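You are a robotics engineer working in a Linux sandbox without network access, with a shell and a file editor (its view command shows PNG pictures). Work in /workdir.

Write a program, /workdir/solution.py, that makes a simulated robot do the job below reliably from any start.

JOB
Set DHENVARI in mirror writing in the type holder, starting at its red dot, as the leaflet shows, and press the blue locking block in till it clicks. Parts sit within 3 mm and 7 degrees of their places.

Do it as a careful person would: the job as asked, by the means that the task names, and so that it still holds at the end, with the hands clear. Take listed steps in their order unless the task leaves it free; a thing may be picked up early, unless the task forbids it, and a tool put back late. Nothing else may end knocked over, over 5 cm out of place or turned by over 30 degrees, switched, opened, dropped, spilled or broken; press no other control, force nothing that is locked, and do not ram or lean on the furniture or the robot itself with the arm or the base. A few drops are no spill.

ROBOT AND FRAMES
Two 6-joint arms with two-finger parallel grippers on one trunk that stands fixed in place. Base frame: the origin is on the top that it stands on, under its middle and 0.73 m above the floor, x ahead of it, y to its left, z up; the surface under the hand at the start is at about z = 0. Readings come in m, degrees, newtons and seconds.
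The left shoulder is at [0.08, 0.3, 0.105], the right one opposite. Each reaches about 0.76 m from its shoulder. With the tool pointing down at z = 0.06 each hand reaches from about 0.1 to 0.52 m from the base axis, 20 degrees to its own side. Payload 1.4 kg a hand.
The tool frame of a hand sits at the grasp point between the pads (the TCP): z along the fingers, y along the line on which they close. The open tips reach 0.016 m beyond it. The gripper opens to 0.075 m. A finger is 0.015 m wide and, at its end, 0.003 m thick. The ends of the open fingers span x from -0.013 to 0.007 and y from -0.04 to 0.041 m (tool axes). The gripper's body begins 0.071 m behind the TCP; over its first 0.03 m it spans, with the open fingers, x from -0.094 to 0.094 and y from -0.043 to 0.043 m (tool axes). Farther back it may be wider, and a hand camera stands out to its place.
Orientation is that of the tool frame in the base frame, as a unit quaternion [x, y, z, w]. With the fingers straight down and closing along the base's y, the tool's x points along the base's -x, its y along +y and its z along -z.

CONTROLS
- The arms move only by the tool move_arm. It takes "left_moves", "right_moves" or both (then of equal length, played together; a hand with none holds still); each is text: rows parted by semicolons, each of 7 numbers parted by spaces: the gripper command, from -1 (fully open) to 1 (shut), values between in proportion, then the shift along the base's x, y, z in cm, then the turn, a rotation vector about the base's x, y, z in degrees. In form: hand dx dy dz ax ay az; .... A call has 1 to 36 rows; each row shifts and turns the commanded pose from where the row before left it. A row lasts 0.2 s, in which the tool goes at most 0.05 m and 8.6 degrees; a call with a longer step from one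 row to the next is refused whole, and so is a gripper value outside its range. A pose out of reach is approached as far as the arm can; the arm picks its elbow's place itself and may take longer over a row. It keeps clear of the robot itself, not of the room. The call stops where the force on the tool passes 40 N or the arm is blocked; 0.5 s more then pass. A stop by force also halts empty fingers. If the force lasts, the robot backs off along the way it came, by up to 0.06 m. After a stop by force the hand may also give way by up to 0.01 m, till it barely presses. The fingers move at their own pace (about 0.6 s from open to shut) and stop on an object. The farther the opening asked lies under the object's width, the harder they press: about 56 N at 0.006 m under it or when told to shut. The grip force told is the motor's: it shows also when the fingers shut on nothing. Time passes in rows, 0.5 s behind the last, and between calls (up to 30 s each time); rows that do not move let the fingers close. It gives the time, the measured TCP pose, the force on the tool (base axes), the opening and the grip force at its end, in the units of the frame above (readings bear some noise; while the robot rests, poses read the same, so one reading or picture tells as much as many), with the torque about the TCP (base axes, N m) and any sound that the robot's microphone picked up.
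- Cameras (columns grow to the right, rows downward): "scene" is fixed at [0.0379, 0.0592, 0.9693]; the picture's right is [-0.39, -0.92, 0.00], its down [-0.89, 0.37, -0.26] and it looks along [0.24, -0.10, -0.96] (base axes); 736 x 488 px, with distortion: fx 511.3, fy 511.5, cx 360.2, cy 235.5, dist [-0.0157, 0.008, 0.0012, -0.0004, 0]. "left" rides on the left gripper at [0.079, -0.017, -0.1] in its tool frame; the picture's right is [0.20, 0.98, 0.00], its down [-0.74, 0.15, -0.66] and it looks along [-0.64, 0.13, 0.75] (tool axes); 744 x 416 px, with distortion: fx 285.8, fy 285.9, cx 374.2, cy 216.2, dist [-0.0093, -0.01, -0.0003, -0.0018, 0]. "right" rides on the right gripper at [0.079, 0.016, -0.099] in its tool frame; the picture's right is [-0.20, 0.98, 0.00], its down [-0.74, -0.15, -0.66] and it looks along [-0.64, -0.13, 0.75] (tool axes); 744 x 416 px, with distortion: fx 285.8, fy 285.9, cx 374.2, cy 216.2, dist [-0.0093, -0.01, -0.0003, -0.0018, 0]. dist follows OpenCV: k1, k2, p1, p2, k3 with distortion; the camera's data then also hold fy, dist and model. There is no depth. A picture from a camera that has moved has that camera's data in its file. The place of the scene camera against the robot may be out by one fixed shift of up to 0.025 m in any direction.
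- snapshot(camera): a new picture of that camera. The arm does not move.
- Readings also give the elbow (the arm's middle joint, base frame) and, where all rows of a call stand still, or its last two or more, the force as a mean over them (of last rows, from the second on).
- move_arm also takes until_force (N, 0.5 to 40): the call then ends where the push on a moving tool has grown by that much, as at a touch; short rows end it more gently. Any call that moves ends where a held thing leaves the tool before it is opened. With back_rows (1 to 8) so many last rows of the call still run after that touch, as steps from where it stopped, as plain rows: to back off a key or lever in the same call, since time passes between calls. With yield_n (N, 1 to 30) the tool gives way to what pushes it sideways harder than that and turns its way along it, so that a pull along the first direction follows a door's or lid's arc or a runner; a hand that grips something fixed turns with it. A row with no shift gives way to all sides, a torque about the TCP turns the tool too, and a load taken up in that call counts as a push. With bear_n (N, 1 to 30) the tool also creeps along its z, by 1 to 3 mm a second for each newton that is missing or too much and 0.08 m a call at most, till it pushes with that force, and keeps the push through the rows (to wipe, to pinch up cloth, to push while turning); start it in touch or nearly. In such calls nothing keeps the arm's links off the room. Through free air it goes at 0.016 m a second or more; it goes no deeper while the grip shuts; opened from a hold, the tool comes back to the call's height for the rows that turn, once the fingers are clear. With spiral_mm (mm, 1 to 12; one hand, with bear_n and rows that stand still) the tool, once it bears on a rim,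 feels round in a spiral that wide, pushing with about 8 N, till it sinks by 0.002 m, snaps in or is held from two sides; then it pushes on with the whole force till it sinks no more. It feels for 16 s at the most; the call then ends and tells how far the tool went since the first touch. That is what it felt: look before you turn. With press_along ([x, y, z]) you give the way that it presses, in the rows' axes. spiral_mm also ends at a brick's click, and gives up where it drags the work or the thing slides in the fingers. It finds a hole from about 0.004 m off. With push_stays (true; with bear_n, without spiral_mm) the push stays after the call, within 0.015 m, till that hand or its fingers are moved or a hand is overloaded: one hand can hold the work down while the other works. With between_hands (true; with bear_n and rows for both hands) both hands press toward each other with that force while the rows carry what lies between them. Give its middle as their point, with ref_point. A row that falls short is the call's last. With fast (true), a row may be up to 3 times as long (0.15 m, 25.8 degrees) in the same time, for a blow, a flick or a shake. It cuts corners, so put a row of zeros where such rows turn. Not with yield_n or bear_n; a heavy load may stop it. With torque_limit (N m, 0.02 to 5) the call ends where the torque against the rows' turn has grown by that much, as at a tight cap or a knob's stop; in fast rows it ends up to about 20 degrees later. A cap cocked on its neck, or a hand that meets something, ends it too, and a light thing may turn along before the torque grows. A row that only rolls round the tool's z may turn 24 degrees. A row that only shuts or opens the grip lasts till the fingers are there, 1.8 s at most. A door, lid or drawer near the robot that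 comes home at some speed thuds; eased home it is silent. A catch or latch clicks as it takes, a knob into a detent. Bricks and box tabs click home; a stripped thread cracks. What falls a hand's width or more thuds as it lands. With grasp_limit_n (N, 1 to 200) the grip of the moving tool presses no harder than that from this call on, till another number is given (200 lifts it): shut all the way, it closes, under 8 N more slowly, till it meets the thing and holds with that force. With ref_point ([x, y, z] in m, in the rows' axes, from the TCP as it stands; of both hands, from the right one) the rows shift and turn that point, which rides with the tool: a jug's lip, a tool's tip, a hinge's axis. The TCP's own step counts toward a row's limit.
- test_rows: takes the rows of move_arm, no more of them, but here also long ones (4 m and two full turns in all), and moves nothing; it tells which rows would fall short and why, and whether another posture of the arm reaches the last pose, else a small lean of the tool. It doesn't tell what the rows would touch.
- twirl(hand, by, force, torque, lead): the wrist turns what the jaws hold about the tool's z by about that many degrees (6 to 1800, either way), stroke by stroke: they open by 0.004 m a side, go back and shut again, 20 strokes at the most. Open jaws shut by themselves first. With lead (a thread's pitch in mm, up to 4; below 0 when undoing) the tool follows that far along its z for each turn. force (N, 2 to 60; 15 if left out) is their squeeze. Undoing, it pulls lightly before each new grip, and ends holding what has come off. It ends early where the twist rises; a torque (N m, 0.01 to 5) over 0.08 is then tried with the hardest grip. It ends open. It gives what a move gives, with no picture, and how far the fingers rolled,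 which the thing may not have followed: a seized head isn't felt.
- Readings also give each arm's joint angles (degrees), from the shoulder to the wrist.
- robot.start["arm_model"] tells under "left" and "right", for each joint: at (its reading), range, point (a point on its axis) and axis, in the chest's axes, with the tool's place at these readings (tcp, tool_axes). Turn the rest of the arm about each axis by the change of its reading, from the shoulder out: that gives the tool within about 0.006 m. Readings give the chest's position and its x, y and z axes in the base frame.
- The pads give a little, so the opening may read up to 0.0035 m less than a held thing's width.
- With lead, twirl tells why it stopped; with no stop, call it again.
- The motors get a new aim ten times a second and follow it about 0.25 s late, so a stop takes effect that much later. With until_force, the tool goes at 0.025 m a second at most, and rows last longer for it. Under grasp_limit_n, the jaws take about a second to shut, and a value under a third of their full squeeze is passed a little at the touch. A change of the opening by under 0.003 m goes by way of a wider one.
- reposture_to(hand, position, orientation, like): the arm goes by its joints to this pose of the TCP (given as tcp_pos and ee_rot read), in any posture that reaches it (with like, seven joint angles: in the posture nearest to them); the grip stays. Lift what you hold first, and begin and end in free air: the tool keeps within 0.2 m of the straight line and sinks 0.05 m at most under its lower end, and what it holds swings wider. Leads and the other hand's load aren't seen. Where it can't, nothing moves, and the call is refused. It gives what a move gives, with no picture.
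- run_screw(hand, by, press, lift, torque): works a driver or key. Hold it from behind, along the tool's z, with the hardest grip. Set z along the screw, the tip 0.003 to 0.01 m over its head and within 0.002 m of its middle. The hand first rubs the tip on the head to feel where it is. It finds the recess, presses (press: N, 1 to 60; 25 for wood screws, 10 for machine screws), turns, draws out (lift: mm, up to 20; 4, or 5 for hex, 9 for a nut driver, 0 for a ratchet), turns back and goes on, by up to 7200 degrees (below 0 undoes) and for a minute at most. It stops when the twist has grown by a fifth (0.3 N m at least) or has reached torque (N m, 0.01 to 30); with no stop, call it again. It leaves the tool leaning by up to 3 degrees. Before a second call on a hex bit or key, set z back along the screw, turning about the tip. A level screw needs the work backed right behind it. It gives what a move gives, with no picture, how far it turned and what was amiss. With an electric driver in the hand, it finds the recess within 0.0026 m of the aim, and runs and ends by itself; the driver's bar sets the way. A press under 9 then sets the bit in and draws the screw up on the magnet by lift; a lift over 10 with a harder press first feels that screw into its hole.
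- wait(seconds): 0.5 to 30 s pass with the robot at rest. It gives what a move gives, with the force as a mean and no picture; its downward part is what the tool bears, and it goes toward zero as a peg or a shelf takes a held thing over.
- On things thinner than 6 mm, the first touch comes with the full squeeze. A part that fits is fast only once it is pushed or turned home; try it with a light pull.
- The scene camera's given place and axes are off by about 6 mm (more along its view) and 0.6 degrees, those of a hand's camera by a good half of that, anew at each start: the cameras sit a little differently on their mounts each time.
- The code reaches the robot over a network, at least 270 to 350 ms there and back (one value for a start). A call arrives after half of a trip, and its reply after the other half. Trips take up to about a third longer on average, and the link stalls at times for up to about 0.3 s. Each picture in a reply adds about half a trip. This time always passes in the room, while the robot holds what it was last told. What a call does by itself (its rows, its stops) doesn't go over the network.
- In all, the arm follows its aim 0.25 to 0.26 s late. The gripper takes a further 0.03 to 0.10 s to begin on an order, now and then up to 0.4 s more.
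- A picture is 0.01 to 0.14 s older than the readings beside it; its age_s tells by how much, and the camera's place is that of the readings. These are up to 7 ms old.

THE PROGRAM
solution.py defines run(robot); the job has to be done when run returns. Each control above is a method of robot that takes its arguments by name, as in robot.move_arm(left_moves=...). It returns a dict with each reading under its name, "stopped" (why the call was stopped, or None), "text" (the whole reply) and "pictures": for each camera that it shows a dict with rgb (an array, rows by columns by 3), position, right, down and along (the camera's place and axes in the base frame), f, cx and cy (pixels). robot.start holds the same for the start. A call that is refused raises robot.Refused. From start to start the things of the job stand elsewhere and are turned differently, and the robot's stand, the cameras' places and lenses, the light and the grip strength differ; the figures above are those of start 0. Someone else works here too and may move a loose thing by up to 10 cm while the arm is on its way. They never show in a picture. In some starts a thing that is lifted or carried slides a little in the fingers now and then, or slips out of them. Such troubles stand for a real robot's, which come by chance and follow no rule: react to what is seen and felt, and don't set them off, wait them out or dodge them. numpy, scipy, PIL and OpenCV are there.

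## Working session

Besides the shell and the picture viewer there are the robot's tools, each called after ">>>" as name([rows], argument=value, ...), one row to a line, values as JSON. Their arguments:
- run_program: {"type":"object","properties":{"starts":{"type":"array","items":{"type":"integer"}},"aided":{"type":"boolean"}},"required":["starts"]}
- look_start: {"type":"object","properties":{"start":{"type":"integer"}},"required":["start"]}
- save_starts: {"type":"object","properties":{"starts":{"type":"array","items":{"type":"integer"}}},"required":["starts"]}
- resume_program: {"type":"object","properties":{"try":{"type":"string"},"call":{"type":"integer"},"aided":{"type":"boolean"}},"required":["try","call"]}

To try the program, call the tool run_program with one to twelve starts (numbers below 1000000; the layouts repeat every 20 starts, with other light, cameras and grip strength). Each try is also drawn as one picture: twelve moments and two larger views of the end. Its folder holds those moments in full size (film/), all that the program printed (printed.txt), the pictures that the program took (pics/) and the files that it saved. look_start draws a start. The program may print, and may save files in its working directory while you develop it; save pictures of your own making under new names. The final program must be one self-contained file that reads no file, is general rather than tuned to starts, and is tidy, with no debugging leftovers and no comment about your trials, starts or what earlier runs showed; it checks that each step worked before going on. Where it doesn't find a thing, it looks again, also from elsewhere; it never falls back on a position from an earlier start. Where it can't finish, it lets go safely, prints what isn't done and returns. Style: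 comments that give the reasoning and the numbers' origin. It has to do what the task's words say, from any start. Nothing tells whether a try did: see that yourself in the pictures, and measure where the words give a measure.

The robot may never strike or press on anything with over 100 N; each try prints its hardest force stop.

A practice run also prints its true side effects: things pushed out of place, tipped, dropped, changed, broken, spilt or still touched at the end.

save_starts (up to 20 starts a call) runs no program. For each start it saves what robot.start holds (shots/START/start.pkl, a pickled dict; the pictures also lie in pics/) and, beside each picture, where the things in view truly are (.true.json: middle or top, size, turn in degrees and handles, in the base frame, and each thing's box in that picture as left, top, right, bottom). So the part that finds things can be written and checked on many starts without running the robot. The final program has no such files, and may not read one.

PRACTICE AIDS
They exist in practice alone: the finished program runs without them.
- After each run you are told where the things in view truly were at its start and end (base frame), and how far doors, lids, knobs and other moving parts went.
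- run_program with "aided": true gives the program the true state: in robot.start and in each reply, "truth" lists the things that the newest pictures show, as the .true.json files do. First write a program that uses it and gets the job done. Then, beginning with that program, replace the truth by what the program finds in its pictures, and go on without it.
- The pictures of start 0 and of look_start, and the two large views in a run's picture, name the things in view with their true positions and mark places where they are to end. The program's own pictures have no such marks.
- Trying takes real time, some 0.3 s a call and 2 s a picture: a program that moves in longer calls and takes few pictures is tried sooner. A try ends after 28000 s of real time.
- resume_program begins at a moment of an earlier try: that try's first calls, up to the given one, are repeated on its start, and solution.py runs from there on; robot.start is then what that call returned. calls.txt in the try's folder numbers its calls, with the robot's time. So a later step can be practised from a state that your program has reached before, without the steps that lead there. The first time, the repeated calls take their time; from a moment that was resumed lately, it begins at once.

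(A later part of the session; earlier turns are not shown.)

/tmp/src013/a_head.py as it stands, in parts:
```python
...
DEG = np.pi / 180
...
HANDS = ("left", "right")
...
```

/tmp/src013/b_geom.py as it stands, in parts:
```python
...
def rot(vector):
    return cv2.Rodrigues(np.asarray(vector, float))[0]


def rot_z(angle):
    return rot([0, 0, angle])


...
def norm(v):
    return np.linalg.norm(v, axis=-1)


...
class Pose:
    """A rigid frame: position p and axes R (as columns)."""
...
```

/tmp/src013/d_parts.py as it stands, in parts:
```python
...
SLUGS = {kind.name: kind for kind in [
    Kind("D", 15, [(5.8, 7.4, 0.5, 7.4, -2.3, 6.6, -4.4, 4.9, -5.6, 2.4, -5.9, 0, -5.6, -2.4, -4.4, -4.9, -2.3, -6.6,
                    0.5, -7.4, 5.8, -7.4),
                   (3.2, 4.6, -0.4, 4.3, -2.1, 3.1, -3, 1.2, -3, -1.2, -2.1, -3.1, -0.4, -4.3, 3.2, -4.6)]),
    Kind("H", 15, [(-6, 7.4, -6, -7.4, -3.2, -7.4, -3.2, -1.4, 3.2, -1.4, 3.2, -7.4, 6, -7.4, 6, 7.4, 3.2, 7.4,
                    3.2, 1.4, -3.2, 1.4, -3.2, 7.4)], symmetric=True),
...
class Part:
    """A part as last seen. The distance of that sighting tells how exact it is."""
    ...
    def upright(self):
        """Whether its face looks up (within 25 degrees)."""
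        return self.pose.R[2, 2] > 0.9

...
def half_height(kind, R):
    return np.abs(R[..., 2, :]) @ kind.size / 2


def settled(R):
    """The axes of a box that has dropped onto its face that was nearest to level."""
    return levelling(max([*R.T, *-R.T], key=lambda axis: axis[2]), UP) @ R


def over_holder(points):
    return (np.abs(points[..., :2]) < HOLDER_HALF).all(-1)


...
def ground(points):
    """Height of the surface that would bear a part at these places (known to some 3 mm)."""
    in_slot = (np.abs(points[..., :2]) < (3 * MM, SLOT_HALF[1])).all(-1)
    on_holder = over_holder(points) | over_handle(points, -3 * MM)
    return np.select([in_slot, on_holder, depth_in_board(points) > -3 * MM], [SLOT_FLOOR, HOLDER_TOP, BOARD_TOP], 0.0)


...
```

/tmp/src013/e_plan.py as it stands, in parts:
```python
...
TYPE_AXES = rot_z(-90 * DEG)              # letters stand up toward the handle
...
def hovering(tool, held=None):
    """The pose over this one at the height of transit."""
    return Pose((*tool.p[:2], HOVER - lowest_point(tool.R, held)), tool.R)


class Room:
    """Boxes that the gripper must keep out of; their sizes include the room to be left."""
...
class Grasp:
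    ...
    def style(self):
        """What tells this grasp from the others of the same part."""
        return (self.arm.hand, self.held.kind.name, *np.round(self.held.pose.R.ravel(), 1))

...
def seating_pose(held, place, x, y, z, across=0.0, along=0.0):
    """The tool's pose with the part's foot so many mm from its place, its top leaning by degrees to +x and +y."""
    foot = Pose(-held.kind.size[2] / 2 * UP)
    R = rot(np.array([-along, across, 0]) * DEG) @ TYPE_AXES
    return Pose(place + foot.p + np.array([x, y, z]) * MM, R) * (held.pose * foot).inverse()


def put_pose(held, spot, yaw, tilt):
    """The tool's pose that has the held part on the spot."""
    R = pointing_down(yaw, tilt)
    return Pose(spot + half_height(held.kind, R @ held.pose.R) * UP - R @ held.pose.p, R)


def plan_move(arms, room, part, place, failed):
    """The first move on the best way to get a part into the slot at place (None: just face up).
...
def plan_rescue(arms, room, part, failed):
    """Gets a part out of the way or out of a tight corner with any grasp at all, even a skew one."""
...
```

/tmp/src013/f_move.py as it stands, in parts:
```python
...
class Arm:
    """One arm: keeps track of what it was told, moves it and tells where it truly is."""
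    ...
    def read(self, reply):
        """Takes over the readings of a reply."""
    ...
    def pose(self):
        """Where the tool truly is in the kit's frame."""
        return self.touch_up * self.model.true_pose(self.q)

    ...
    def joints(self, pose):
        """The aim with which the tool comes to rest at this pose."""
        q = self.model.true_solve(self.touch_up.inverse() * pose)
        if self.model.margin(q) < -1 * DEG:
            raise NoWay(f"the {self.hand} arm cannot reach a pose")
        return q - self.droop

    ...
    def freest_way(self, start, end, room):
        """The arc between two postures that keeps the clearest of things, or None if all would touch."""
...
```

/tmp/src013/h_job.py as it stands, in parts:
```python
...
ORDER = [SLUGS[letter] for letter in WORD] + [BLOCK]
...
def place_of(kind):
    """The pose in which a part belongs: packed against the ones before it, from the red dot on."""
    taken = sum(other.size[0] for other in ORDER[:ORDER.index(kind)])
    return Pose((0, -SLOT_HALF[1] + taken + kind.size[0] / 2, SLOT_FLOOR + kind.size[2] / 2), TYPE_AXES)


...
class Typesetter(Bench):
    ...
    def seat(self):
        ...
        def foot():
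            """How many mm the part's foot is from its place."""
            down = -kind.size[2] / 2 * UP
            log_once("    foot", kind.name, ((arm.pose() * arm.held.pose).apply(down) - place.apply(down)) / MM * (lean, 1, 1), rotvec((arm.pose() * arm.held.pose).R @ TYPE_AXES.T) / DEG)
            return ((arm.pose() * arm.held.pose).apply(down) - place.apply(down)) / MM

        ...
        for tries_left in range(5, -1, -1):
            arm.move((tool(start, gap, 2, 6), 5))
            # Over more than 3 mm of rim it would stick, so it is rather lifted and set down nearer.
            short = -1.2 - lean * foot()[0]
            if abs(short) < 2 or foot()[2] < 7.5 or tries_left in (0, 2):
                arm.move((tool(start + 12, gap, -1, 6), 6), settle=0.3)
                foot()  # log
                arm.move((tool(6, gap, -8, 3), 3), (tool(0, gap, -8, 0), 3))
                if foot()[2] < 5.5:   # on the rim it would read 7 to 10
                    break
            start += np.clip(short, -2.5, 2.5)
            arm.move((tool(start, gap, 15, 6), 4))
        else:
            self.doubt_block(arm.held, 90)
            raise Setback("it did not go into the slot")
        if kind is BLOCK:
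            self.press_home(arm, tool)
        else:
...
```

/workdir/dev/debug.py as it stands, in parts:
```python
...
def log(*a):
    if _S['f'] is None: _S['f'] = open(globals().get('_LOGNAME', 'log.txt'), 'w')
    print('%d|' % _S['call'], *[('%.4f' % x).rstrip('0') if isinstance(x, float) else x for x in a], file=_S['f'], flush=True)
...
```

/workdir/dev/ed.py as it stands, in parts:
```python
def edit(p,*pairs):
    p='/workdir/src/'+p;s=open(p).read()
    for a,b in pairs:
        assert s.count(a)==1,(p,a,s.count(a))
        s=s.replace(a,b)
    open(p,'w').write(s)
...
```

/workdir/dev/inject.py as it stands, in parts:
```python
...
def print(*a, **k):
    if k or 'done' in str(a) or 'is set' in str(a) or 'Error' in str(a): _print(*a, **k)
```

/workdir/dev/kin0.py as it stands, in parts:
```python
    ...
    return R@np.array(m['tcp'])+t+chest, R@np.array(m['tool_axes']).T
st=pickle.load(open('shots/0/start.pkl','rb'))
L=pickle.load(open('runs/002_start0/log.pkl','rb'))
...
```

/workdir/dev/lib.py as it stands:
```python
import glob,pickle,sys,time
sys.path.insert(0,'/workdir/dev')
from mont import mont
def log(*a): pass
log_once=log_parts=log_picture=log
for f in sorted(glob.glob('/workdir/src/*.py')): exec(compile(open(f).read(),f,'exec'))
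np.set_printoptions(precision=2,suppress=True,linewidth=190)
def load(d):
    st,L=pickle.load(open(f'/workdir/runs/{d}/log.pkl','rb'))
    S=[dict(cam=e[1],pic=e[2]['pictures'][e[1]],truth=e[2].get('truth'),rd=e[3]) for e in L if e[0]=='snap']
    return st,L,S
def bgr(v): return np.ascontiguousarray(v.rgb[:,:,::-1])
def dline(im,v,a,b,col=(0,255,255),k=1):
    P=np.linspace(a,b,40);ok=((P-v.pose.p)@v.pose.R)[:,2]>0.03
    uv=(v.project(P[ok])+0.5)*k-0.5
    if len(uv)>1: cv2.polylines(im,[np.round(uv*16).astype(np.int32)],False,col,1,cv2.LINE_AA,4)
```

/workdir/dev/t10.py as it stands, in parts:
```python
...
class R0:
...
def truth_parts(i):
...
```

```bash
cd /workdir; export OMP_NUM_THREADS=1; python - <<'E'
import pickle,glob,numpy as np,subprocess
for d in ['008_start5','009_start2','009_start7','009_start16','011_start1014','011_start1019','012_start1027','012_start1031']:
    start,rec=pickle.load(open('runs/'+d+'/rec.pkl','rb'))
    L=open('runs/'+d+'/log.txt').read().splitlines()
    last=None;li=0
    print('=====',d,len(rec),open('runs/'+d+'/printed.txt').read()[-80:].strip().replace('\n',' | '))
    for i,r in enumerate(rec):
        for t in r[2].get('truth') or []:
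            if t['name']=='type holder':
                c=np.array(t['centre'])
                if last is not None and np.abs(c-last).max()>0.0004:
                    print('moved',li+1,i+1,np.round((c-last)*1e3,1),t['yaw'])
                    if i-li<14:
                      for l in L:
                        n=l.split('|')[0]
                        if n.isdigit() and li+1<int(n)<=i+1 and any(k in l for k in('play','EXTRA','SETB')): print('      ',l[:170])
                    print('     plan:',[l[:60] for l in L if 'PLAN' in l and int(l.split('|')[0])<=li+1][-1:])
                last=c;li=i
E
```

```text
===== 008_start5 391 pose is now the measured one | block: it is no longer where it was | set: DHENVARI
moved 246 247 [-7. 10.  0.] -89.0
       247| EXTRA {'heard': 'pop', 'stops so far': '1, the hardest at 41 N'}
       247| play left 12 t 535.4 tcp [-3.3 54.7 87.2] off [-2.7  1.1 -7.7  0.6  1.   0. ] F [0.7, 0.1, 0.3] op 0.019  
     plan: ['225| PLAN block left 1 0. 0.034 0.02 None']
moved 374 375 [ 0. -1.  0.] -89.0
       375| EXTRA {'stops so far': '4, the hardest at 42 N'}
       375| play left 5 t 835.4 tcp [-0.4 61.9 63.1] off [-1.   3.2  6.   0.9 -0.4  0.1] F [0.3, 1.8, 5.9] op 0.0186  
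     plan: ['363| PLAN block left 1 -27. 0.034 0.02 None']
===== 009_start2 504 ock: it did not go into the slot | DHENVARI is set, and the block has clicked in.
moved 402 403 [ 0. -1.  0.] -90.0
       403| play left 14 t 1002.5 tcp [ 1.1 59.  60. ] off [-11.8   3.6  10.    0.6   1.9   0.7] F [-3.8, 1.8, 6.3] op 0.0188 
     plan: ['389| PLAN block left 1 -27. 0.034 0.02 1 None']
moved 466 467 [1. 0. 0.] -90.0
       467| play left 14 t 1146.3 tcp [ 2.2 52.3 61.2] off [-10.8   3.7  10.5   0.4   1.2  -0.2] F [-5.6, 2.5, 5.5] op 0.0191 
     plan: ['454| PLAN block left 1 0. 0.034 0.02 1 None']
===== 009_start7 376 ock: it did not go into the slot | DHENVARI is set, and the block has clicked in.
moved 338 339 [ 0. -1.  0.] -90.0
       339| play left 14 t 775.8 tcp [ 0.9 50.9 61.9] off [-12.1   3.3  10.4   0.3   1.6  -0.4] F [-3.0, 3.8, 5.9] op 0.0191 
     plan: ['326| PLAN block left 1 0. 0.034 0.02 1 None']
moved 368 369 [1. 0. 0.] -90.0
       369| EXTRA {'heard': 'snap'}
       369| play left 6 t 844.8 tcp [-0.7 54.3 54.1] off [-0.6  4.   8.2  0.1  0.5 -0.1] F [4.1, 4.7, 8.0] op 0.0192 
     plan: ['355| PLAN block left 1 14. 0.034 0.02 1 None']
===== 009_start16 545 ded pose is now the measured one | DHENVARI is set, and the block has clicked in.
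moved 445 446 [ 0. -1.  0.] -90.0
       446| play left 6 t 1160.4 tcp [-2.3 50.  62.5] off [-2.3  2.4 17.8 -0.2  0.3 -0.3] F [1.8, 1.5, 12.9] op 0.0191 
     plan: ['422| PLAN block left 1 0. 0.034 0.02 1 None']
===== 011_start1014 939 Not done: still to be set are block
moved 611 612 [ 0. -1.  0.] -90.0
       612| play left 3 t 1572.9 tcp [-1.6 60.4 45.4] off [-1.6 -0.8 48.2 -2.4 -0.2  0.6] F [-4.8, 9.3, 32.2] op 0.0189 
     plan: ['588| PLAN block left 1 -27. 0.034 0.02 1 None']
moved 640 641 [1. 0. 0.] -90.0
       641| play left 3 t 1643.6 tcp [-1.3 59.2 48.7] off [-1.3  1.8 51.4 -0.8 -1.9 -0.2] F [-0.6, -0.9, 28.5] op 0.019 
     plan: ['621| PLAN block left 1 0. 0.034 0.02 1 None']
moved 822 823 [1. 0. 0.] -90.0
       823| play left 3 t 2046.5 tcp [-1.5 59.8 45.4] off [-1.4 -0.1 50.1 -1.8 -0.7  1. ] F [-6.9, 10.1, 30.4] op 0.0189 
     plan: ['796| PLAN block left 1 -27. 0.034 0.02 1 None']
moved 845 846 [ 0. -1.  0.] -90.0
       846| play right 5 t 2105.6 tcp [ 0.1 49.8 62. ] off [-1.   3.5  7.3  0.2 -0.4  0.5] F [2.1, 3.0, 4.8] op 0.0189 
     plan: ['833| PLAN block right 1 -27. 0.034 0.02 1 None']
moved 849 850 [0. 1. 0.] -90.0
       850| play right 3 t 2114.3 tcp [ 0.  51.4 52.1] off [-0.   2.1 23.2  1.1 -0.2 -0.1] F [3.5, -0.1, 10.3] op 0.0189 
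     plan: ['833| PLAN block right 1 -27. 0.034 0.02 1 None']
===== 011_start1019 452 DHENVARI is set, and the block has clicked in.
moved 96 97 [-1.  0.  0.] -89.0
       97| play left 1 t 216.1 tcp [ 27.7 103.9  37.9] off [ 3.7  1.   0.5  0.2 -0.9 -0.2] F [1.6, -1.6, 0.3] op 0.0224 
     plan: ['88| PLAN D left 2 0. 0.038 0.024 1 (array([-65., 100.,  12.]']
===== 012_start1027 548 DHENVARI is set, and the block has clicked in.
moved 481 482 [ 0. -1.  0.] -90.0
       482| play left 3 t 1239.5 tcp [-0.  52.5 52.8] off [-0.  -0.  16.  -0.8 -0.9  0. ] F [-0.1, 0.9, 11.8] op 0.019 
     plan: ['459| PLAN block left 1 0. 0.034 0.02 1 None']
===== 012_start1031 1027 DHENVARI is set, and the block has clicked in.
moved 688 689 [ 0. -1.  0.] -90.0
       689| play left 3 t 1891.6 tcp [-0.5 59.4 49.6] off [-0.5 -0.7 37.  -1.9 -0.5  0.2] F [-1.5, 6.4, 24.3] op 0.0189 
     plan: ['671| PLAN block left 1 -27. 0.034 0.02 1 None']
moved 718 719 [1. 0. 0.] -90.0
       719| play right 3 t 1966.3 tcp [-1.1 52.5 51.2] off [-1.1  2.5 15.8  1.5  0.6  0.1] F [1.2, -0.4, 7.0] op 0.0192 
     plan: ['699| PLAN block right 1 -27. 0.034 0.02 1 None']
moved 724 725 [0. 1. 0.] -90.0
       725| play right 3 t 1975.2 tcp [-1.6 53.9 48.9] off [-1.6  3.9 56.7  3.5 -0.6 -0.2] F [-2.7, -6.7, 24.6] op 0.0192 
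     plan: ['699| PLAN block right 1 -27. 0.034 0.02 1 None']
moved 843 844 [ 0. -1.  0.] -90.0
       844| play left 3 t 2339.2 tcp [-0.9 59.5 52.1] off [-0.9 -0.6 44.9 -1.6 -1.3  0.3] F [-2.4, 2.7, 26.1] op 0.019 
     plan: ['819| PLAN block left 1 -14. 0.034 0.02 1 None']
moved 875 876 [0. 1. 0.] -90.0
       876| play left 4 t 2410.7 tcp [-0.3 59.7 54. ] off [ 0.2  0.7  9.   0.5 -0.7  0.2] F [-2.1, 0.7, 2.7] op 0.0189 
       876| SETBACK block it did not click
     plan: ['853| PLAN block left 1 14. 0.034 0.02 -1 None']
moved 971 972 [ 0. -1.  0.] -90.0
       972| play left 12 t 2736. tcp [-54.   53.3  49.2] off [ 5.6  0.1 18.2 -1.  -2.1  0.1] F [-1.0, 1.9, 11.3] op 0.0322 
     plan: ['967| PLAN block left 0 0. 0.032 0.018 1 (array([-65.,   0., ']
```

```bash
cd /workdir; export OMP_NUM_THREADS=1 OPENBLAS_NUM_THREADS=1; cat > dev/t33.py <<'E'
from t10 import *
import matplotlib
E
python -c "import matplotlib" 2>&1 | tail -1
cat > dev/t33.py <<'E'
from t10 import *
im=np.full((620,1000,3),255,np.uint8)
def px(p): return (int(500-p[1]*1000),int(230-p[0]*1000))
def box(x0,x1,y0,y1,c): cv2.rectangle(im,px((x0,y0)),px((x1,y1)),c,1)
box(-.09,.17,-.36,.36,(0,0,0));box(-.04,.04,-.0865,.0865,(0,0,0));box(.04,.132,-.011,.011,(0,0,0))
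K={}
for i in range(20):
    org,P=truth_parts(i);K.setdefault(tuple(np.round(org,3)),[]).append(i)
    cv2.circle(im,px(-org),6,(0,160,0),1)
    for n,p in P.items(): cv2.circle(im,px(p.pose.p),3,(255,0,0) if n in 'OS' else (0,0,255) if not p.upright() else (60,60,60),-1)
print(K)
tot=near=hold=0;cnt=0;hit=0
for d in sorted(glob.glob('runs/01[03]_start*')):
    st,rec=pickle.load(open(d+'/rec.pkl','rb'));i=int(d.split('start')[1])%20
    org,P=truth_parts(i);sp=np.array([(.065,-.195),(-.015,-.15)])
    last={h:np.array(st[h+'_tcp_pos']) for h in HANDS};op={h:.075 for h in HANDS}
    for name,kw,c in rec:
        for h in HANDS:
            if h+'_moves' in kw:
                R=np.array([r.split() for r in kw[h+'_moves'].split(';')],float)
                if R[0,0]>.99 and .004<op[h]<.026 and len(R)>4 and R[-1,0]>.99:
                    W=last[h]-org+np.vstack([[0,0,0],np.cumsum(R[:,1:4]/100,0)])
                    if np.ptp(W[:,:2],axis=0).max()>.04:
                        t=np.linspace(0,len(R),5*len(R));Q=np.stack([np.interp(t,np.arange(len(W)),W[:,k]) for k in range(3)],1)
                        dd=norm(Q[:,None,:2]-sp).min(1);tot+=len(Q);near+=(dd<.025).sum();hold+=over_holder(Q).sum();cnt+=1;hit+=dd.min()<.025
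                        cv2.polylines(im,[np.array([px(q) for q in Q])],False,(200,170,170),1)
        for h in HANDS:
            if h+'_tcp_pos' in c: last[h]=np.array(c[h+'_tcp_pos']);op[h]=c[h+'_opening']
print(cnt,hit,near/tot,hold/tot)
for i in range(20):
    org,P=truth_parts(i)
    for n,p in P.items(): cv2.circle(im,px(p.pose.p),3,(255,0,0) if n in 'OS' else (0,0,255) if not p.upright() else (60,60,60),-1)
cv2.imwrite('v/a.png',im)
E
PYTHONPATH=dev python dev/t33.py
```

```text
ModuleNotFoundError: No module named 'matplotlib'Traceback (most recent call last):
  File "/workdir/dev/t33.py", line 1, in <module>
    from t10 import *
  File "/workdir/dev/t10.py", line 1, in <module>
    from lib import *
  File "/workdir/dev/lib.py", line 3, in <module>
    from mont import mont
  File "/workdir/dev/mont.py", line 1, in <module>
    import cv2,numpy as np,sys
ModuleNotFoundError: No module named 'cv2'
```

View /workdir/v/a.png

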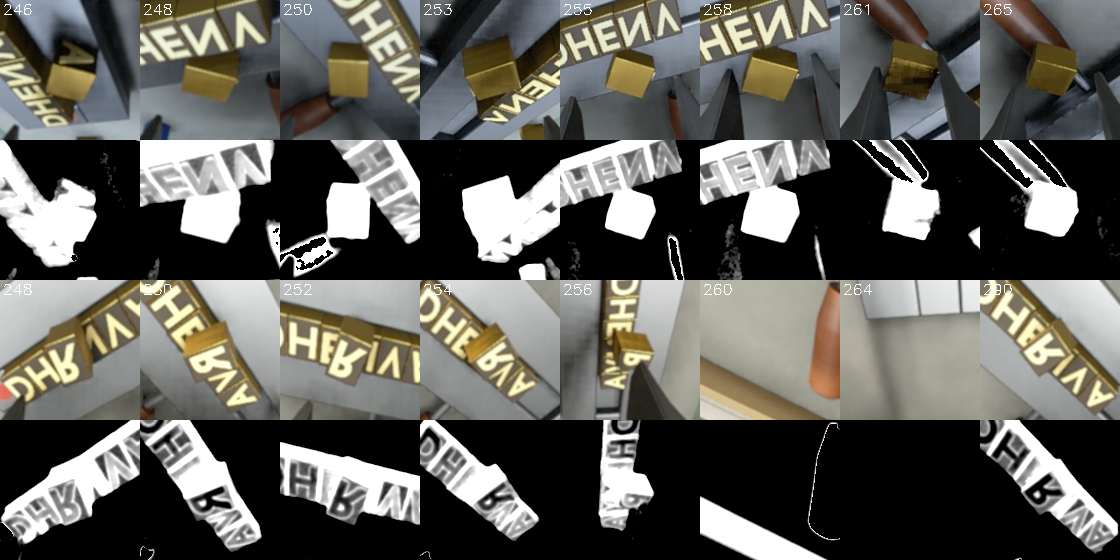

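```bash
cd /workdir; export OMP_NUM_THREADS=1 OPENBLAS_NUM_THREADS=1; python dev/t33.py && cp v/a.png v/layouts.png
```

```text
{(np.float64(0.303), np.float64(0.005), np.float64(0.0)): [0, 1, 6, 9, 10, 11, 14, 17], (np.float64(0.303), np.float64(0.105), np.float64(0.0)): [2, 3, 4, 7, 12, 16], (np.float64(0.303), np.float64(0.155), np.float64(0.0)): [5, 8, 19], (np.float64(0.253), np.float64(-0.045), np.float64(0.0)): [13], (np.float64(0.303), np.float64(-0.045), np.float64(0.0)): [15], (np.float64(0.303), np.float64(0.055), np.float64(0.0)): [18]}
298 26 0.007287933094384707 0.25324571883711666
```

View /workdir/v/layouts.png

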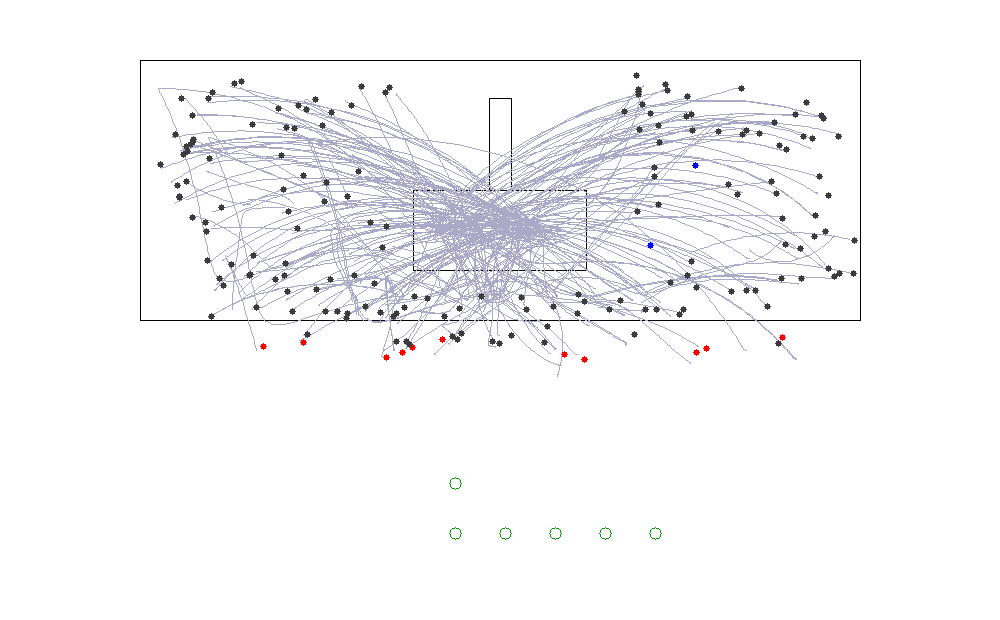

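```bash
cd /workdir; export OMP_NUM_THREADS=1 OPENBLAS_NUM_THREADS=1; cd dev; python - <<'E'
from ed import *
edit('h_job.py',("                if foot()[2] < 5.5:   # on the rim it would read 7 to 10\n","                if foot()[2] < 5.5 or arm.clicked:   # on the rim it would read 7 to 10\n"))
E
cd ..; cat > dev/t34.py <<'E'
from t10 import *
seed=int(sys.argv[1]);rng=np.random.default_rng(seed);T=float(sys.argv[2]);t00=time.time()
st=pickle.load(open('shots/0/start.pkl','rb'))
orgs=[(.303,.005)]*3+[(.303,.105)]*3+[(.303,.155)]*2+[(.253,-.045),(.303,-.045),(.303,.055),(.253,.005),(.253,.105)]
def way(arm,a,b,room):
    try: s,e=arm.joints(a) if a else arm.home,arm.joints(b)
    except NoWay: return '!R'
    if arm.freest_way(s,e,room): return ''
    return '' if arm.freest_way(s,arm.home,room) and arm.freest_way(arm.home,e,room) else '!W'
while time.time()-t00<T:
    org=np.array([*orgs[rng.integers(len(orgs))],0])
    P={'O':Part(SLUGS['O'],Pose((.065,-.195,.024),TYPE_AXES)),'S':Part(SLUGS['S'],Pose((-.015,-.15,.024),TYPE_AXES))}
    for k in ORDER:
        while 1:
            c=np.array([rng.uniform(-.105,.155),rng.uniform(-.352,.352),0]);R=rot_z(rng.uniform(0,7))
            if c[0]<-.088:
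                c[0]=rng.uniform(-.116,-.103)
                if rng.random()<.45:
                    c[0]=rng.uniform(-.131,-.107);R=rot_z(rng.uniform(-.6,.6))@rot([0,-np.pi/2,0])@rot_z(rng.integers(4)*np.pi/2)
            if abs(c[0])<.062 and abs(c[1])<.108 or (c[0]>0 and abs(c[1])<.105): continue
            if min(norm((c-p.pose.p)[:2]) for p in P.values())<.033: continue
            b=c+org;r=min(norm(b[:2]-(.08,s*.3)) for s in (-1,1))
            if r<.11 or r>.47 or b[0]<.16: continue
            break
        c[2]=ground(c)+half_height(k,R);P[k.name]=Part(k,Pose(c,R))
    arms=[Arm(R0(st),h) for h in HANDS]
    for a in arms: a.model.base=Pose(-org)
    out=[];bad=[]
    for k in ORDER:
        name=k.name;place=place_of(k).p;p0=P[name].pose
        s=name[0]+('' if P[name].upright() else '~')+':';failed=[]
        for it in range(8):
            room=Room(Pose(-org),[p for m,p in P.items() if m!=name])
            g=plan_move(arms,room,P[name],place,failed)
            if g is None: s+='*';g=plan_rescue(arms,room,P[name],failed)
            if g is None: s+='FAIL';break
            goal=g.goal;arm=g.arm;s+='%s%d'%(g.arm.hand[0],round(g.tilt/DEG))
            arm.held=None;arm.jaws=g.jaws+.01;w=way(arm,None,hovering(g.tool),room)
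            arm.held=g.held;arm.jaws=0;end=put_pose(g.held,*goal) if goal else seating_pose(g.held,place,-2*g.lean,6,0,6*g.lean)
            w+=way(arm,hovering(g.tool,g.held),hovering(end,g.held),room);s+=w
            if w: failed.append(g.style());continue
            if goal is None: P[name]=Part(k,Pose(place,TYPE_AXES));break
            pose=end*g.held.pose;R=settled(pose.R)
            P[name]=Part(k,Pose((*pose.p[:2],goal[0][2]+half_height(k,R)),R));s+=','
        else: s+='LOOP'
        out.append(s)
        if any(x in s for x in('FAIL','LOOP','!','*')): bad.append((s,np.round(p0.p*1e3).tolist(),np.round(p0.R[:,0],2).tolist(),np.round(p0.R[:,2],2).tolist()))
    print(org[:2],sum(s.count(',')+1 for s in out),bad,flush=True)
E
(python dev/t34.py 1 2000 > /tmp/s1.txt 2>&1 &) ; (python dev/t34.py 2 2000 > /tmp/s2.txt 2>&1 &) ; python dev/build.py dev dev/inject.py
```

```text
2115 lines
```

>>> run_program(starts=[1053,1048,1055,1041,1049,1054,1058,1045], aided=true)

```text
start 1053: the program ran to its end; ended at 2912 s after 1017 calls; force stops 0; side effects: none; picture: runs/014_start1053/film.png
truly, at the start (base frame, m): letter d slug middle [0.165, 0.109, 0.024], turned 176.0 degrees; letter h slug middle [0.228, 0.202, 0.024], turned 47.0 degrees; letter e slug middle [0.183, -0.165, 0.024], turned -60.0 degrees; letter n slug middle [0.182, -0.129, 0.024], turned -13.0 degrees; letter v slug middle [0.187, 0.041, 0.024], turned -156.0 degrees; letter a slug middle [0.339, 0.265, 0.024], turned -147.0 degrees; letter r slug middle [0.369, -0.236, 0.024], turned 82.0 degrees; letter i slug middle [0.384, 0.14, 0.024], turned 110.0 degrees; locking block middle [0.268, -0.36, 0.023], turned -168.0 degrees; letter o slug middle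 [0.318, -0.24, 0.024], turned -90.0 degrees; orange polishing cloth middle [0.516, 0.401, 0.021]; letter s slug middle [0.238, -0.195, 0.024], turned -96.0 degrees; blue t-shirt middle [0.555, -0.442, 0.044]; leaflet middle [0.573, 0.087, 0.133], turned -92.0 degrees; type kit board middle [0.293, -0.045, 0.018], turned -90.0 degrees; type holder middle [0.298, -0.045, 0.023], turned -90.0 degrees
truly, at the end (base frame, m): letter d slug middle [0.253, -0.103, 0.036], turned -90.0 degrees; letter h slug middle [0.254, -0.088, 0.036], turned 90.0 degrees; letter e slug middle [0.253, -0.074, 0.036], turned -90.0 degrees; letter n slug middle [0.253, -0.06, 0.036], turned 90.0 degrees; letter v slug middle [0.253, -0.046, 0.036], turned -90.0 degrees; letter a slug middle [0.253, -0.031, 0.036], turned -90.0 degrees; letter r slug middle [0.254, -0.016, 0.036], turned -90.0 degrees; letter i slug middle [0.254, -0.005, 0.036], turned -90.0 degrees; locking block middle [0.253, 0.009, 0.035], turned 90.0 degrees; letter o slug middle [0.318, -0.24, 0.024], turned -90.0 degrees; orange polishing cloth middle [0.516, 0.401, 0.021]; letter s slug middle [0.238, -0.195, 0.024], turned -96.0 degrees; blue t-shirt middle [0.555, -0.442, 0.044]; type holder middle [0.298, -0.046, 0.023], turned -90.0 degrees; type kit board middle [0.293, -0.045, 0.018], turned -90.0 degrees
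DHENVARI is set, and the block has clicked in.

start 1048: the program ran to its end; ended at 2050 s after 747 calls; force stops 0; side effects: type r is still touched; picture: runs/014_start1048/film.png
truly, at the start (base frame, m): letter d slug middle [0.344, 0.372, 0.024], turned -73.0 degrees; letter h slug middle [0.218, 0.274, 0.024], turned -170.0 degrees; letter e slug middle [0.224, 0.01, 0.024], turned -6.0 degrees; letter n slug middle [0.352, -0.116, 0.024], turned -45.0 degrees; letter v slug middle [0.397, -0.183, 0.024], turned -72.0 degrees; letter a slug middle [0.336, 0.476, 0.024], turned 4.0 degrees; letter r slug middle [0.397, -0.148, 0.024], turned -121.0 degrees; letter i slug middle [0.259, 0.405, 0.024], turned -17.0 degrees; locking block middle [0.297, -0.159, 0.023], turned 165.0 degrees; type kit board middle [0.343, 0.155, 0.018], turned -90.0 degrees; type holder middle [0.348, 0.155, 0.023], turned -90.0 degrees; leaflet middle [0.602, 0.231, 0.133], turned -91.0 degrees; blue t-shirt middle [0.605, -0.242, 0.044]; letter o slug middle [0.368, -0.04, 0.024], turned -90.0 degrees; letter s slug middle [0.288, 0.005, 0.024], turned -96.0 degrees; orange polishing cloth middle [0.566, 0.601, 0.021]
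truly, at the end (base frame, m): letter d slug middle [0.303, 0.098, 0.036], turned -90.0 degrees; letter h slug middle [0.302, 0.112, 0.036], turned -90.0 degrees; letter e slug middle [0.302, 0.126, 0.036], turned -90.0 degrees; letter n slug middle [0.302, 0.14, 0.036], turned -90.0 degrees; letter v slug middle [0.302, 0.155, 0.036], turned -90.0 degrees; letter a slug middle [0.302, 0.17, 0.036], turned -90.0 degrees; letter r slug middle [0.303, 0.193, 0.036], turned -89.0 degrees; letter i slug middle [0.259, 0.405, 0.024], turned -17.0 degrees; locking block middle [0.297, -0.159, 0.023], turned 165.0 degrees; type holder middle [0.348, 0.155, 0.023], turned -90.0 degrees; type kit board middle [0.343, 0.155, 0.018], turned -90.0 degrees; letter s slug middle [0.288, 0.005, 0.024], turned -96.0 degrees; leaflet middle [0.602, 0.231, 0.133], turned -91.0 degrees; orange polishing cloth middle [0.566, 0.601, 0.021]
Not done: still to be set are R, I, block

start 1055: the program ran to its end; ended at 1648 s after 629 calls; force stops 0; side effects: none; picture: runs/014_start1055/film.png
truly, at the start (base frame, m): letter d slug middle [0.307, 0.069, 0.024], turned -137.0 degrees; letter h slug middle [0.242, 0.168, 0.024], turned -17.0 degrees; letter e slug middle [0.269, 0.224, 0.024], turned -124.0 degrees; letter n slug middle [0.357, -0.364, 0.024], turned 177.0 degrees; letter v slug middle [0.227, -0.312, 0.024], turned -85.0 degrees; letter a slug middle [0.435, 0.274, 0.024], turned 161.0 degrees; letter r slug middle [0.402, -0.263, 0.024], turned 22.0 degrees; letter i slug middle [0.225, -0.004, 0.024], turned 121.0 degrees; locking block middle [0.422, -0.169, 0.023], turned -149.0 degrees; letter o slug middle [0.368, -0.24, 0.024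], turned -90.0 degrees; letter s slug middle [0.288, -0.195, 0.024], turned -96.0 degrees; orange polishing cloth middle [0.566, 0.401, 0.021]; blue t-shirt middle [0.605, -0.442, 0.044]; type kit board middle [0.343, -0.045, 0.018], turned -90.0 degrees; type holder middle [0.348, -0.045, 0.023], turned -90.0 degrees; leaflet middle [0.608, -0.028, 0.133], turned -90.0 degrees
truly, at the end (base frame, m): letter d slug middle [0.303, -0.103, 0.036], turned -90.0 degrees; letter h slug middle [0.303, -0.088, 0.036], turned -90.0 degrees; letter e slug middle [0.303, -0.074, 0.036], turned -90.0 degrees; letter n slug middle [0.303, -0.06, 0.036], turned -90.0 degrees; letter v slug middle [0.303, -0.045, 0.036], turned -90.0 degrees; letter a slug middle [0.303, -0.03, 0.036], turned -90.0 degrees; letter r slug middle [0.303, -0.015, 0.036], turned -90.0 degrees; letter i slug middle [0.303, -0.005, 0.036], turned -90.0 degrees; locking block middle [0.303, 0.01, 0.035], turned -90.0 degrees; letter o slug middle [0.368, -0.24, 0.024], turned -90.0 degrees; letter s slug middle [0.288, -0.195, 0.024], turned -96.0 degrees; orange polishing cloth middle [0.566, 0.401, 0.021]; blue t-shirt middle [0.605, -0.442, 0.044]; type holder middle [0.348, -0.046, 0.023], turned -90.0 degrees; type kit board middle [0.343, -0.045, 0.018], turned -90.0 degrees
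DHENVARI is set, and the block has clicked in.

start 1041: the program ran to its end; ended at 1750 s after 656 calls; force stops 0; side effects: none; picture: runs/014_start1041/film.png
truly, at the start (base frame, m): letter d slug middle [0.258, 0.256, 0.024], turned -44.0 degrees; letter h slug middle [0.369, 0.345, 0.024], turned 40.0 degrees; letter e slug middle [0.222, 0.18, 0.024], turned -105.0 degrees; letter n slug middle [0.186, 0.093, 0.01], turned 94.0 degrees; letter v slug middle [0.445, -0.236, 0.024], turned 169.0 degrees; letter a slug middle [0.428, 0.207, 0.024], turned -15.0 degrees; letter r slug middle [0.403, -0.241, 0.024], turned 34.0 degrees; letter i slug middle [0.302, 0.299, 0.024], turned -70.0 degrees; locking block middle [0.242, -0.226, 0.023], turned 140.0 degrees; letter o slug middle [0.368, -0.19, 0.024], turned -90.0 degrees; letter s slug middle [0.288, -0.145, 0.024], turned -96.0 degrees; blue t-shirt middle [0.605, -0.392, 0.044]; orange polishing cloth middle [0.566, 0.451, 0.021]; type kit board middle [0.343, 0.005, 0.018], turned -90.0 degrees; type holder middle [0.348, 0.005, 0.023], turned -90.0 degrees; leaflet middle [0.62, 0.051, 0.133], turned -88.0 degrees
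truly, at the end (base frame, m): letter d slug middle [0.303, -0.052, 0.036], turned -90.0 degrees; letter h slug middle [0.303, -0.038, 0.036], turned -90.0 degrees; letter e slug middle [0.303, -0.024, 0.036], turned -90.0 degrees; letter n slug middle [0.303, -0.01, 0.036], turned -90.0 degrees; letter v slug middle [0.303, 0.005, 0.036], turned -90.0 degrees; letter a slug middle [0.303, 0.02, 0.036], turned -90.0 degrees; letter r slug middle [0.303, 0.035, 0.036], turned -90.0 degrees; letter i slug middle [0.303, 0.045, 0.036], turned 90.0 degrees; locking block middle [0.303, 0.06, 0.035], turned 90.0 degrees; letter o slug middle [0.368, -0.19, 0.024], turned -90.0 degrees; orange polishing cloth middle [0.566, 0.451, 0.021]; letter s slug middle [0.288, -0.145, 0.024], turned -96.0 degrees; blue t-shirt middle [0.605, -0.392, 0.044]
DHENVARI is set, and the block has clicked in.

start 1049: the program ran to its end; ended at 1920 s after 692 calls; force stops 0; side effects: none; picture: runs/014_start1049/film.png
truly, at the start (base frame, m): letter d slug middle [0.421, 0.174, 0.024], turned -37.0 degrees; letter h slug middle [0.358, 0.202, 0.024], turned -156.0 degrees; letter e slug middle [0.375, 0.296, 0.024], turned 24.0 degrees; letter n slug middle [0.22, 0.109, 0.024], turned -76.0 degrees; letter v slug middle [0.442, -0.133, 0.024], turned -34.0 degrees; letter a slug middle [0.199, 0.198, 0.012], turned 28.0 degrees; letter r slug middle [0.265, -0.323, 0.024], turned -148.0 degrees; letter i slug middle [0.235, 0.078, 0.024], turned -111.0 degrees; locking block middle [0.403, -0.187, 0.023], turned 178.0 degrees; letter o slug middle [0.368, -0.19, 0.024], turned -90.0 degrees; letter s slug middle [0.288, -0.145, 0.024], turned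 -96.0 degrees; blue t-shirt middle [0.605, -0.392, 0.044]; orange polishing cloth middle [0.566, 0.451, 0.021]; type kit board middle [0.343, 0.005, 0.018], turned -90.0 degrees; type holder middle [0.348, 0.005, 0.023], turned -90.0 degrees; leaflet middle [0.605, 0.026, 0.133], turned -85.0 degrees
truly, at the end (base frame, m): letter d slug middle [0.303, -0.053, 0.036], turned -90.0 degrees; letter h slug middle [0.303, -0.038, 0.036], turned 90.0 degrees; letter e slug middle [0.303, -0.024, 0.036], turned -90.0 degrees; letter n slug middle [0.303, -0.01, 0.036], turned -90.0 degrees; letter v slug middle [0.303, 0.005, 0.036], turned -90.0 degrees; letter a slug middle [0.304, 0.02, 0.036], turned -90.0 degrees; letter r slug middle [0.303, 0.034, 0.036], turned -90.0 degrees; letter i slug middle [0.304, 0.045, 0.036], turned -90.0 degrees; locking block middle [0.303, 0.06, 0.035], turned 89.0 degrees; letter o slug middle [0.368, -0.19, 0.024], turned -90.0 degrees; orange polishing cloth middle [0.566, 0.451, 0.021]; letter s slug middle [0.288, -0.145, 0.024], turned -96.0 degrees; blue t-shirt middle [0.605, -0.392, 0.044]
DHENVARI is set, and the block has clicked in.

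start 1054: the program ran to its end; ended at 1908 s after 660 calls; force stops 0; side effects: none; picture: runs/014_start1054/film.png
truly, at the start (base frame, m): letter d slug middle [0.352, 0.319, 0.024], turned -147.0 degrees; letter h slug middle [0.254, 0.175, 0.024], turned -103.0 degrees; letter e slug middle [0.429, -0.137, 0.024], turned -13.0 degrees; letter n slug middle [0.219, -0.174, 0.024], turned -7.0 degrees; letter v slug middle [0.399, -0.237, 0.024], turned -168.0 degrees; letter a slug middle [0.192, 0.109, 0.012], turned 180.0 degrees; letter r slug middle [0.437, -0.182, 0.024], turned -123.0 degrees; letter i slug middle [0.255, 0.286, 0.024], turned -30.0 degrees; locking block middle [0.395, -0.307, 0.023], turned 7.0 degrees; letter o slug middle [0.368, -0.19, 0.024], turned -90.0 degrees; letter s slug middle [0.288, -0.145, 0.024], turned -96.0 degrees; blue t-shirt middle [0.605, -0.392, 0.044]; orange polishing cloth middle [0.566, 0.451, 0.021]; type kit board middle [0.343, 0.005, 0.018], turned -90.0 degrees; leaflet middle [0.619, 0.065, 0.133], turned -93.0 degrees; type holder middle [0.348, 0.005, 0.023], turned -90.0 degrees
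truly, at the end (base frame, m): letter d slug middle [0.303, -0.053, 0.036], turned -90.0 degrees; letter h slug middle [0.303, -0.038, 0.036], turned 90.0 degrees; letter e slug middle [0.303, -0.024, 0.036], turned -90.0 degrees; letter n slug middle [0.303, -0.01, 0.036], turned 90.0 degrees; letter v slug middle [0.303, 0.005, 0.036], turned -90.0 degrees; letter a slug middle [0.303, 0.02, 0.036], turned -90.0 degrees; letter r slug middle [0.303, 0.035, 0.036], turned -90.0 degrees; letter i slug middle [0.303, 0.045, 0.036], turned -90.0 degrees; locking block middle [0.303, 0.06, 0.035], turned 90.0 degrees; orange polishing cloth middle [0.566, 0.451, 0.021]; letter o slug middle [0.368, -0.19, 0.024], turned -90.0 degrees; letter s slug middle [0.288, -0.145, 0.024], turned -96.0 degrees; blue t-shirt middle [0.605, -0.392, 0.044]
DHENVARI is set, and the block has clicked in.

start 1058: the program ran to its end; ended at 2049 s after 744 calls; force stops 0; side effects: none; picture: runs/014_start1058/film.png
truly, at the start (base frame, m): letter d slug middle [0.217, 0.162, 0.024], turned -42.0 degrees; letter h slug middle [0.337, 0.376, 0.024], turned -179.0 degrees; letter e slug middle [0.394, 0.362, 0.024], turned -171.0 degrees; letter n slug middle [0.22, -0.022, 0.024], turned 1.0 degrees; letter v slug middle [0.224, -0.128, 0.024], turned 61.0 degrees; letter a slug middle [0.337, 0.208, 0.024], turned 141.0 degrees; letter r slug middle [0.431, -0.251, 0.024], turned 12.0 degrees; letter i slug middle [0.258, 0.271, 0.024], turned 156.0 degrees; locking block middle [0.243, -0.191, 0.023], turned 177.0 degrees; letter o slug middle [0.368, -0.14, 0.024], turned -90.0 degrees; blue t-shirt middle [0.605, -0.342, 0.044]; letter s slug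 middle [0.288, -0.095, 0.024], turned -96.0 degrees; type kit board middle [0.343, 0.055, 0.018], turned -90.0 degrees; type holder middle [0.348, 0.055, 0.023], turned -90.0 degrees; orange polishing cloth middle [0.566, 0.501, 0.021]; leaflet middle [0.622, 0.1, 0.133], turned -87.0 degrees
truly, at the end (base frame, m): letter d slug middle [0.303, -0.002, 0.036], turned -90.0 degrees; letter h slug middle [0.303, 0.012, 0.036], turned -90.0 degrees; letter e slug middle [0.303, 0.026, 0.036], turned -90.0 degrees; letter n slug middle [0.303, 0.04, 0.036], turned -90.0 degrees; letter v slug middle [0.303, 0.055, 0.036], turned -90.0 degrees; letter a slug middle [0.303, 0.07, 0.036], turned -90.0 degrees; letter r slug middle [0.303, 0.085, 0.036], turned -90.0 degrees; letter i slug middle [0.303, 0.095, 0.036], turned 90.0 degrees; locking block middle [0.303, 0.11, 0.035], turned -89.0 degrees; orange polishing cloth middle [0.566, 0.501, 0.021]; letter o slug middle [0.368, -0.14, 0.024], turned -90.0 degrees; blue t-shirt middle [0.605, -0.342, 0.044]; letter s slug middle [0.288, -0.095, 0.024], turned -96.0 degrees; type holder middle [0.348, 0.055, 0.023], turned -90.0 degrees; type kit board middle [0.343, 0.055, 0.018], turned -90.0 degrees
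DHENVARI is set, and the block has clicked in.

start 1045: the program ran to its end; ended at 2706 s after 968 calls; force stops 0; side effects: none; picture: runs/014_start1045/film.png
truly, at the start (base frame, m): letter d slug middle [0.248, 0.432, 0.024], turned 27.0 degrees; letter h slug middle [0.254, 0.38, 0.024], turned -56.0 degrees; letter e slug middle [0.408, 0.333, 0.024], turned 27.0 degrees; letter n slug middle [0.441, 0.27, 0.024], turned -99.0 degrees; letter v slug middle [0.289, -0.13, 0.024], turned 12.0 degrees; letter a slug middle [0.326, 0.434, 0.024], turned 16.0 degrees; letter r slug middle [0.391, -0.004, 0.024], turned -46.0 degrees; letter i slug middle [0.224, 0.129, 0.024], turned 54.0 degrees; locking block middle [0.293, -0.199, 0.023], turned -139.0 degrees; blue t-shirt middle [0.605, -0.242, 0.044]; letter o slug middle [0.368, -0.04, 0.024], turned -90.0 degrees; letter s slug middle [0.288, 0.005, 0.024], turned -96.0 degrees; type holder middle [0.348, 0.155, 0.023], turned -90.0 degrees; orange polishing cloth middle [0.566, 0.601, 0.021]; type kit board middle [0.343, 0.155, 0.018], turned -90.0 degrees
truly, at the end (base frame, m): letter d slug middle [0.304, 0.096, 0.036], turned -90.0 degrees; letter h slug middle [0.303, 0.111, 0.036], turned 90.0 degrees; letter e slug middle [0.303, 0.125, 0.036], turned -90.0 degrees; letter n slug middle [0.303, 0.139, 0.036], turned 90.0 degrees; letter v slug middle [0.303, 0.154, 0.036], turned -90.0 degrees; letter a slug middle [0.304, 0.169, 0.036], turned -90.0 degrees; letter r slug middle [0.304, 0.183, 0.036], turned -90.0 degrees; letter i slug middle [0.304, 0.194, 0.036], turned -90.0 degrees; locking block middle [0.304, 0.209, 0.035], turned -90.0 degrees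; type holder middle [0.348, 0.153, 0.023], turned -90.0 degrees; orange polishing cloth middle [0.566, 0.601, 0.021]; type kit board middle [0.343, 0.154, 0.018], turned -90.0 degrees; leaflet middle [0.597, 0.224, 0.133], turned -88.0 degrees; blue t-shirt middle [0.605, -0.242, 0.044]; letter o slug middle [0.368, -0.041, 0.024], turned -90.0 degrees
DHENVARI is set, and the block has clicked in.
```

```bash
cd /workdir; grep -l "ERROR\|Traceback" runs/014*/log.txt; grep -E "SETBACK|PLAN|CHECK|EXTRA|INJECT" runs/014_start1048/log.txt | cut -c1-170 | awk -F'|' '{k=substr($2,1,50)} k!=last{print} {last=k}' | tail -32; tail -22 runs/014_start1048/log.txt | cut -c1-200; wc -l /tmp/s1.txt /tmp/s2.txt; cat /tmp/s1.txt /tmp/s2.txt | grep -E "FAIL|LOOP|!" | cut -c1-330
```

```text
226| PLAN ? left 2 0. 0.038 0.024 1 (array([ -65., -100.,   12.]), 210, 0)
248| PLAN ? right 0 -41. 0.028 0.014 1 (array([-65., -50.,  12.]), 180, 42)
256| SETBACK N the right arm was stopped: stopped in row 9 (right hand): the held thing left the tool; the commanded pose is now the measured one 
261| CHECK ['D', 'H', 'E'] []
271| PLAN N right 1 -41. 0.034 0.02 1 (array([-65., -50.,  12.]), 180, 42)
284| PLAN N left 1 14. 0.034 0.02 -1 None
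305| PLAN V right 1 -27. 0.034 0.02 -1 None
324| PLAN A left 1 0. 0.034 0.02 -1 None
332| INJECT A [ -1.  -43.1  36. ] [ 2.  -1.3  0. ]
334| SETBACK A it has slipped out of the fingers 
341| CHECK ['D', 'H', 'E', 'N', 'V'] ['H']
389| PLAN A left 0 0. 0.023 0.016 1 (array([-65.,   0.,  12.]), 0, 0)
417| PLAN ? left 1 -41. 0.034 0.02 1 (array([-65., -50.,  12.]), 180, 42)
425| SETBACK H it does not show where it was 
441| PLAN ? left 1 -41. 0.034 0.02 1 (array([-65., -50.,  12.]), 180, 42)
449| SETBACK H it does not show where it was 
465| PLAN ? left 1 0. 0.034 0.02 1 (array([-65., -50.,  12.]), 0, 0)
487| PLAN E left 1 0. 0.027 0.02 1 (array([-65.,  50.,  12.]), 0, 0)
507| PLAN N left 1 0. 0.0293 0.0223 1 (array([ 70., -50.,  12.]), 60, 0)
519| PLAN H left 1 0. 0.034 0.02 -1 None
541| SETBACK H it has not come to sit in its place 
547| CHECK ['D'] ['D']
581| PLAN H left 1 0. 0.027 0.02 1 (array([ -65., -100.,   12.]), 0, 0)
593| PLAN D left 1 0. 0.034 0.02 -1 None
613| PLAN H right 1 -14. 0.034 0.02 -1 None
641| PLAN V left 1 0. 0.027 0.02 1 (array([-65., -50.,  12.]), 0, 0)
653| PLAN E left 1 0. 0.034 0.02 -1 None
673| PLAN N left 1 14. 0.034 0.02 -1 None
693| PLAN V left 1 0. 0.034 0.02 -1 None
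713| PLAN A left 1 14. 0.034 0.02 -1 None
733| PLAN R right 1 -27. 0.034 0.02 -1 None
747| SETBACK R the right arm cannot reach a pose 
747| SETBACK R the right arm cannot reach a pose 
747| SETBACK R the right arm cannot reach a pose 
747| SETBACK R the right arm cannot reach a pose 
747| SETBACK R the right arm cannot reach a pose 
747| SETBACK R the right arm cannot reach a pose 
747| SETBACK R the right arm cannot reach a pose 
747| SETBACK R the right arm cannot reach a pose 
747| SETBACK R the right arm cannot reach a pose 
747| SETBACK R the right arm cannot reach a pose 
747| SETBACK R the right arm cannot reach a pose 
747| SETBACK R the right arm cannot reach a pose 
747| SETBACK R the right arm cannot reach a pose 
747| SETBACK R the right arm cannot reach a pose 
747| SETBACK R the right arm cannot reach a pose 
747| SETBACK R the right arm cannot reach a pose 
747| SETBACK R the right arm cannot reach a pose 
747| SETBACK R the right arm cannot reach a pose 
747| SETBACK R the right arm cannot reach a pose 
747| SETBACK R the right arm cannot reach a pose 
747| SETBACK R the right arm cannot reach a pose 
747| SETBACK R the right arm cannot reach a pose 
747| cpu 580.5238
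  75 /tmp/s1.txt
  83 /tmp/s2.txt
 158 total
[ 0.25 -0.04] 15 [('D:l-14!W!Wl-14!W!Wl0,r0', [-80.0, -14.0, 24.0], [0.92, 0.38, 0.0], [0.0, 0.0, 1.0]), ('A:*r-27,r0,r0', [148.0, -331.0, 24.0], [0.93, 0.35, 0.0], [0.0, 0.0, 1.0]), ('I:*l-38,l0', [153.0, 152.0, 24.0], [0.86, -0.51, 0.0], [0.0, 0.0, 1.0])]
```

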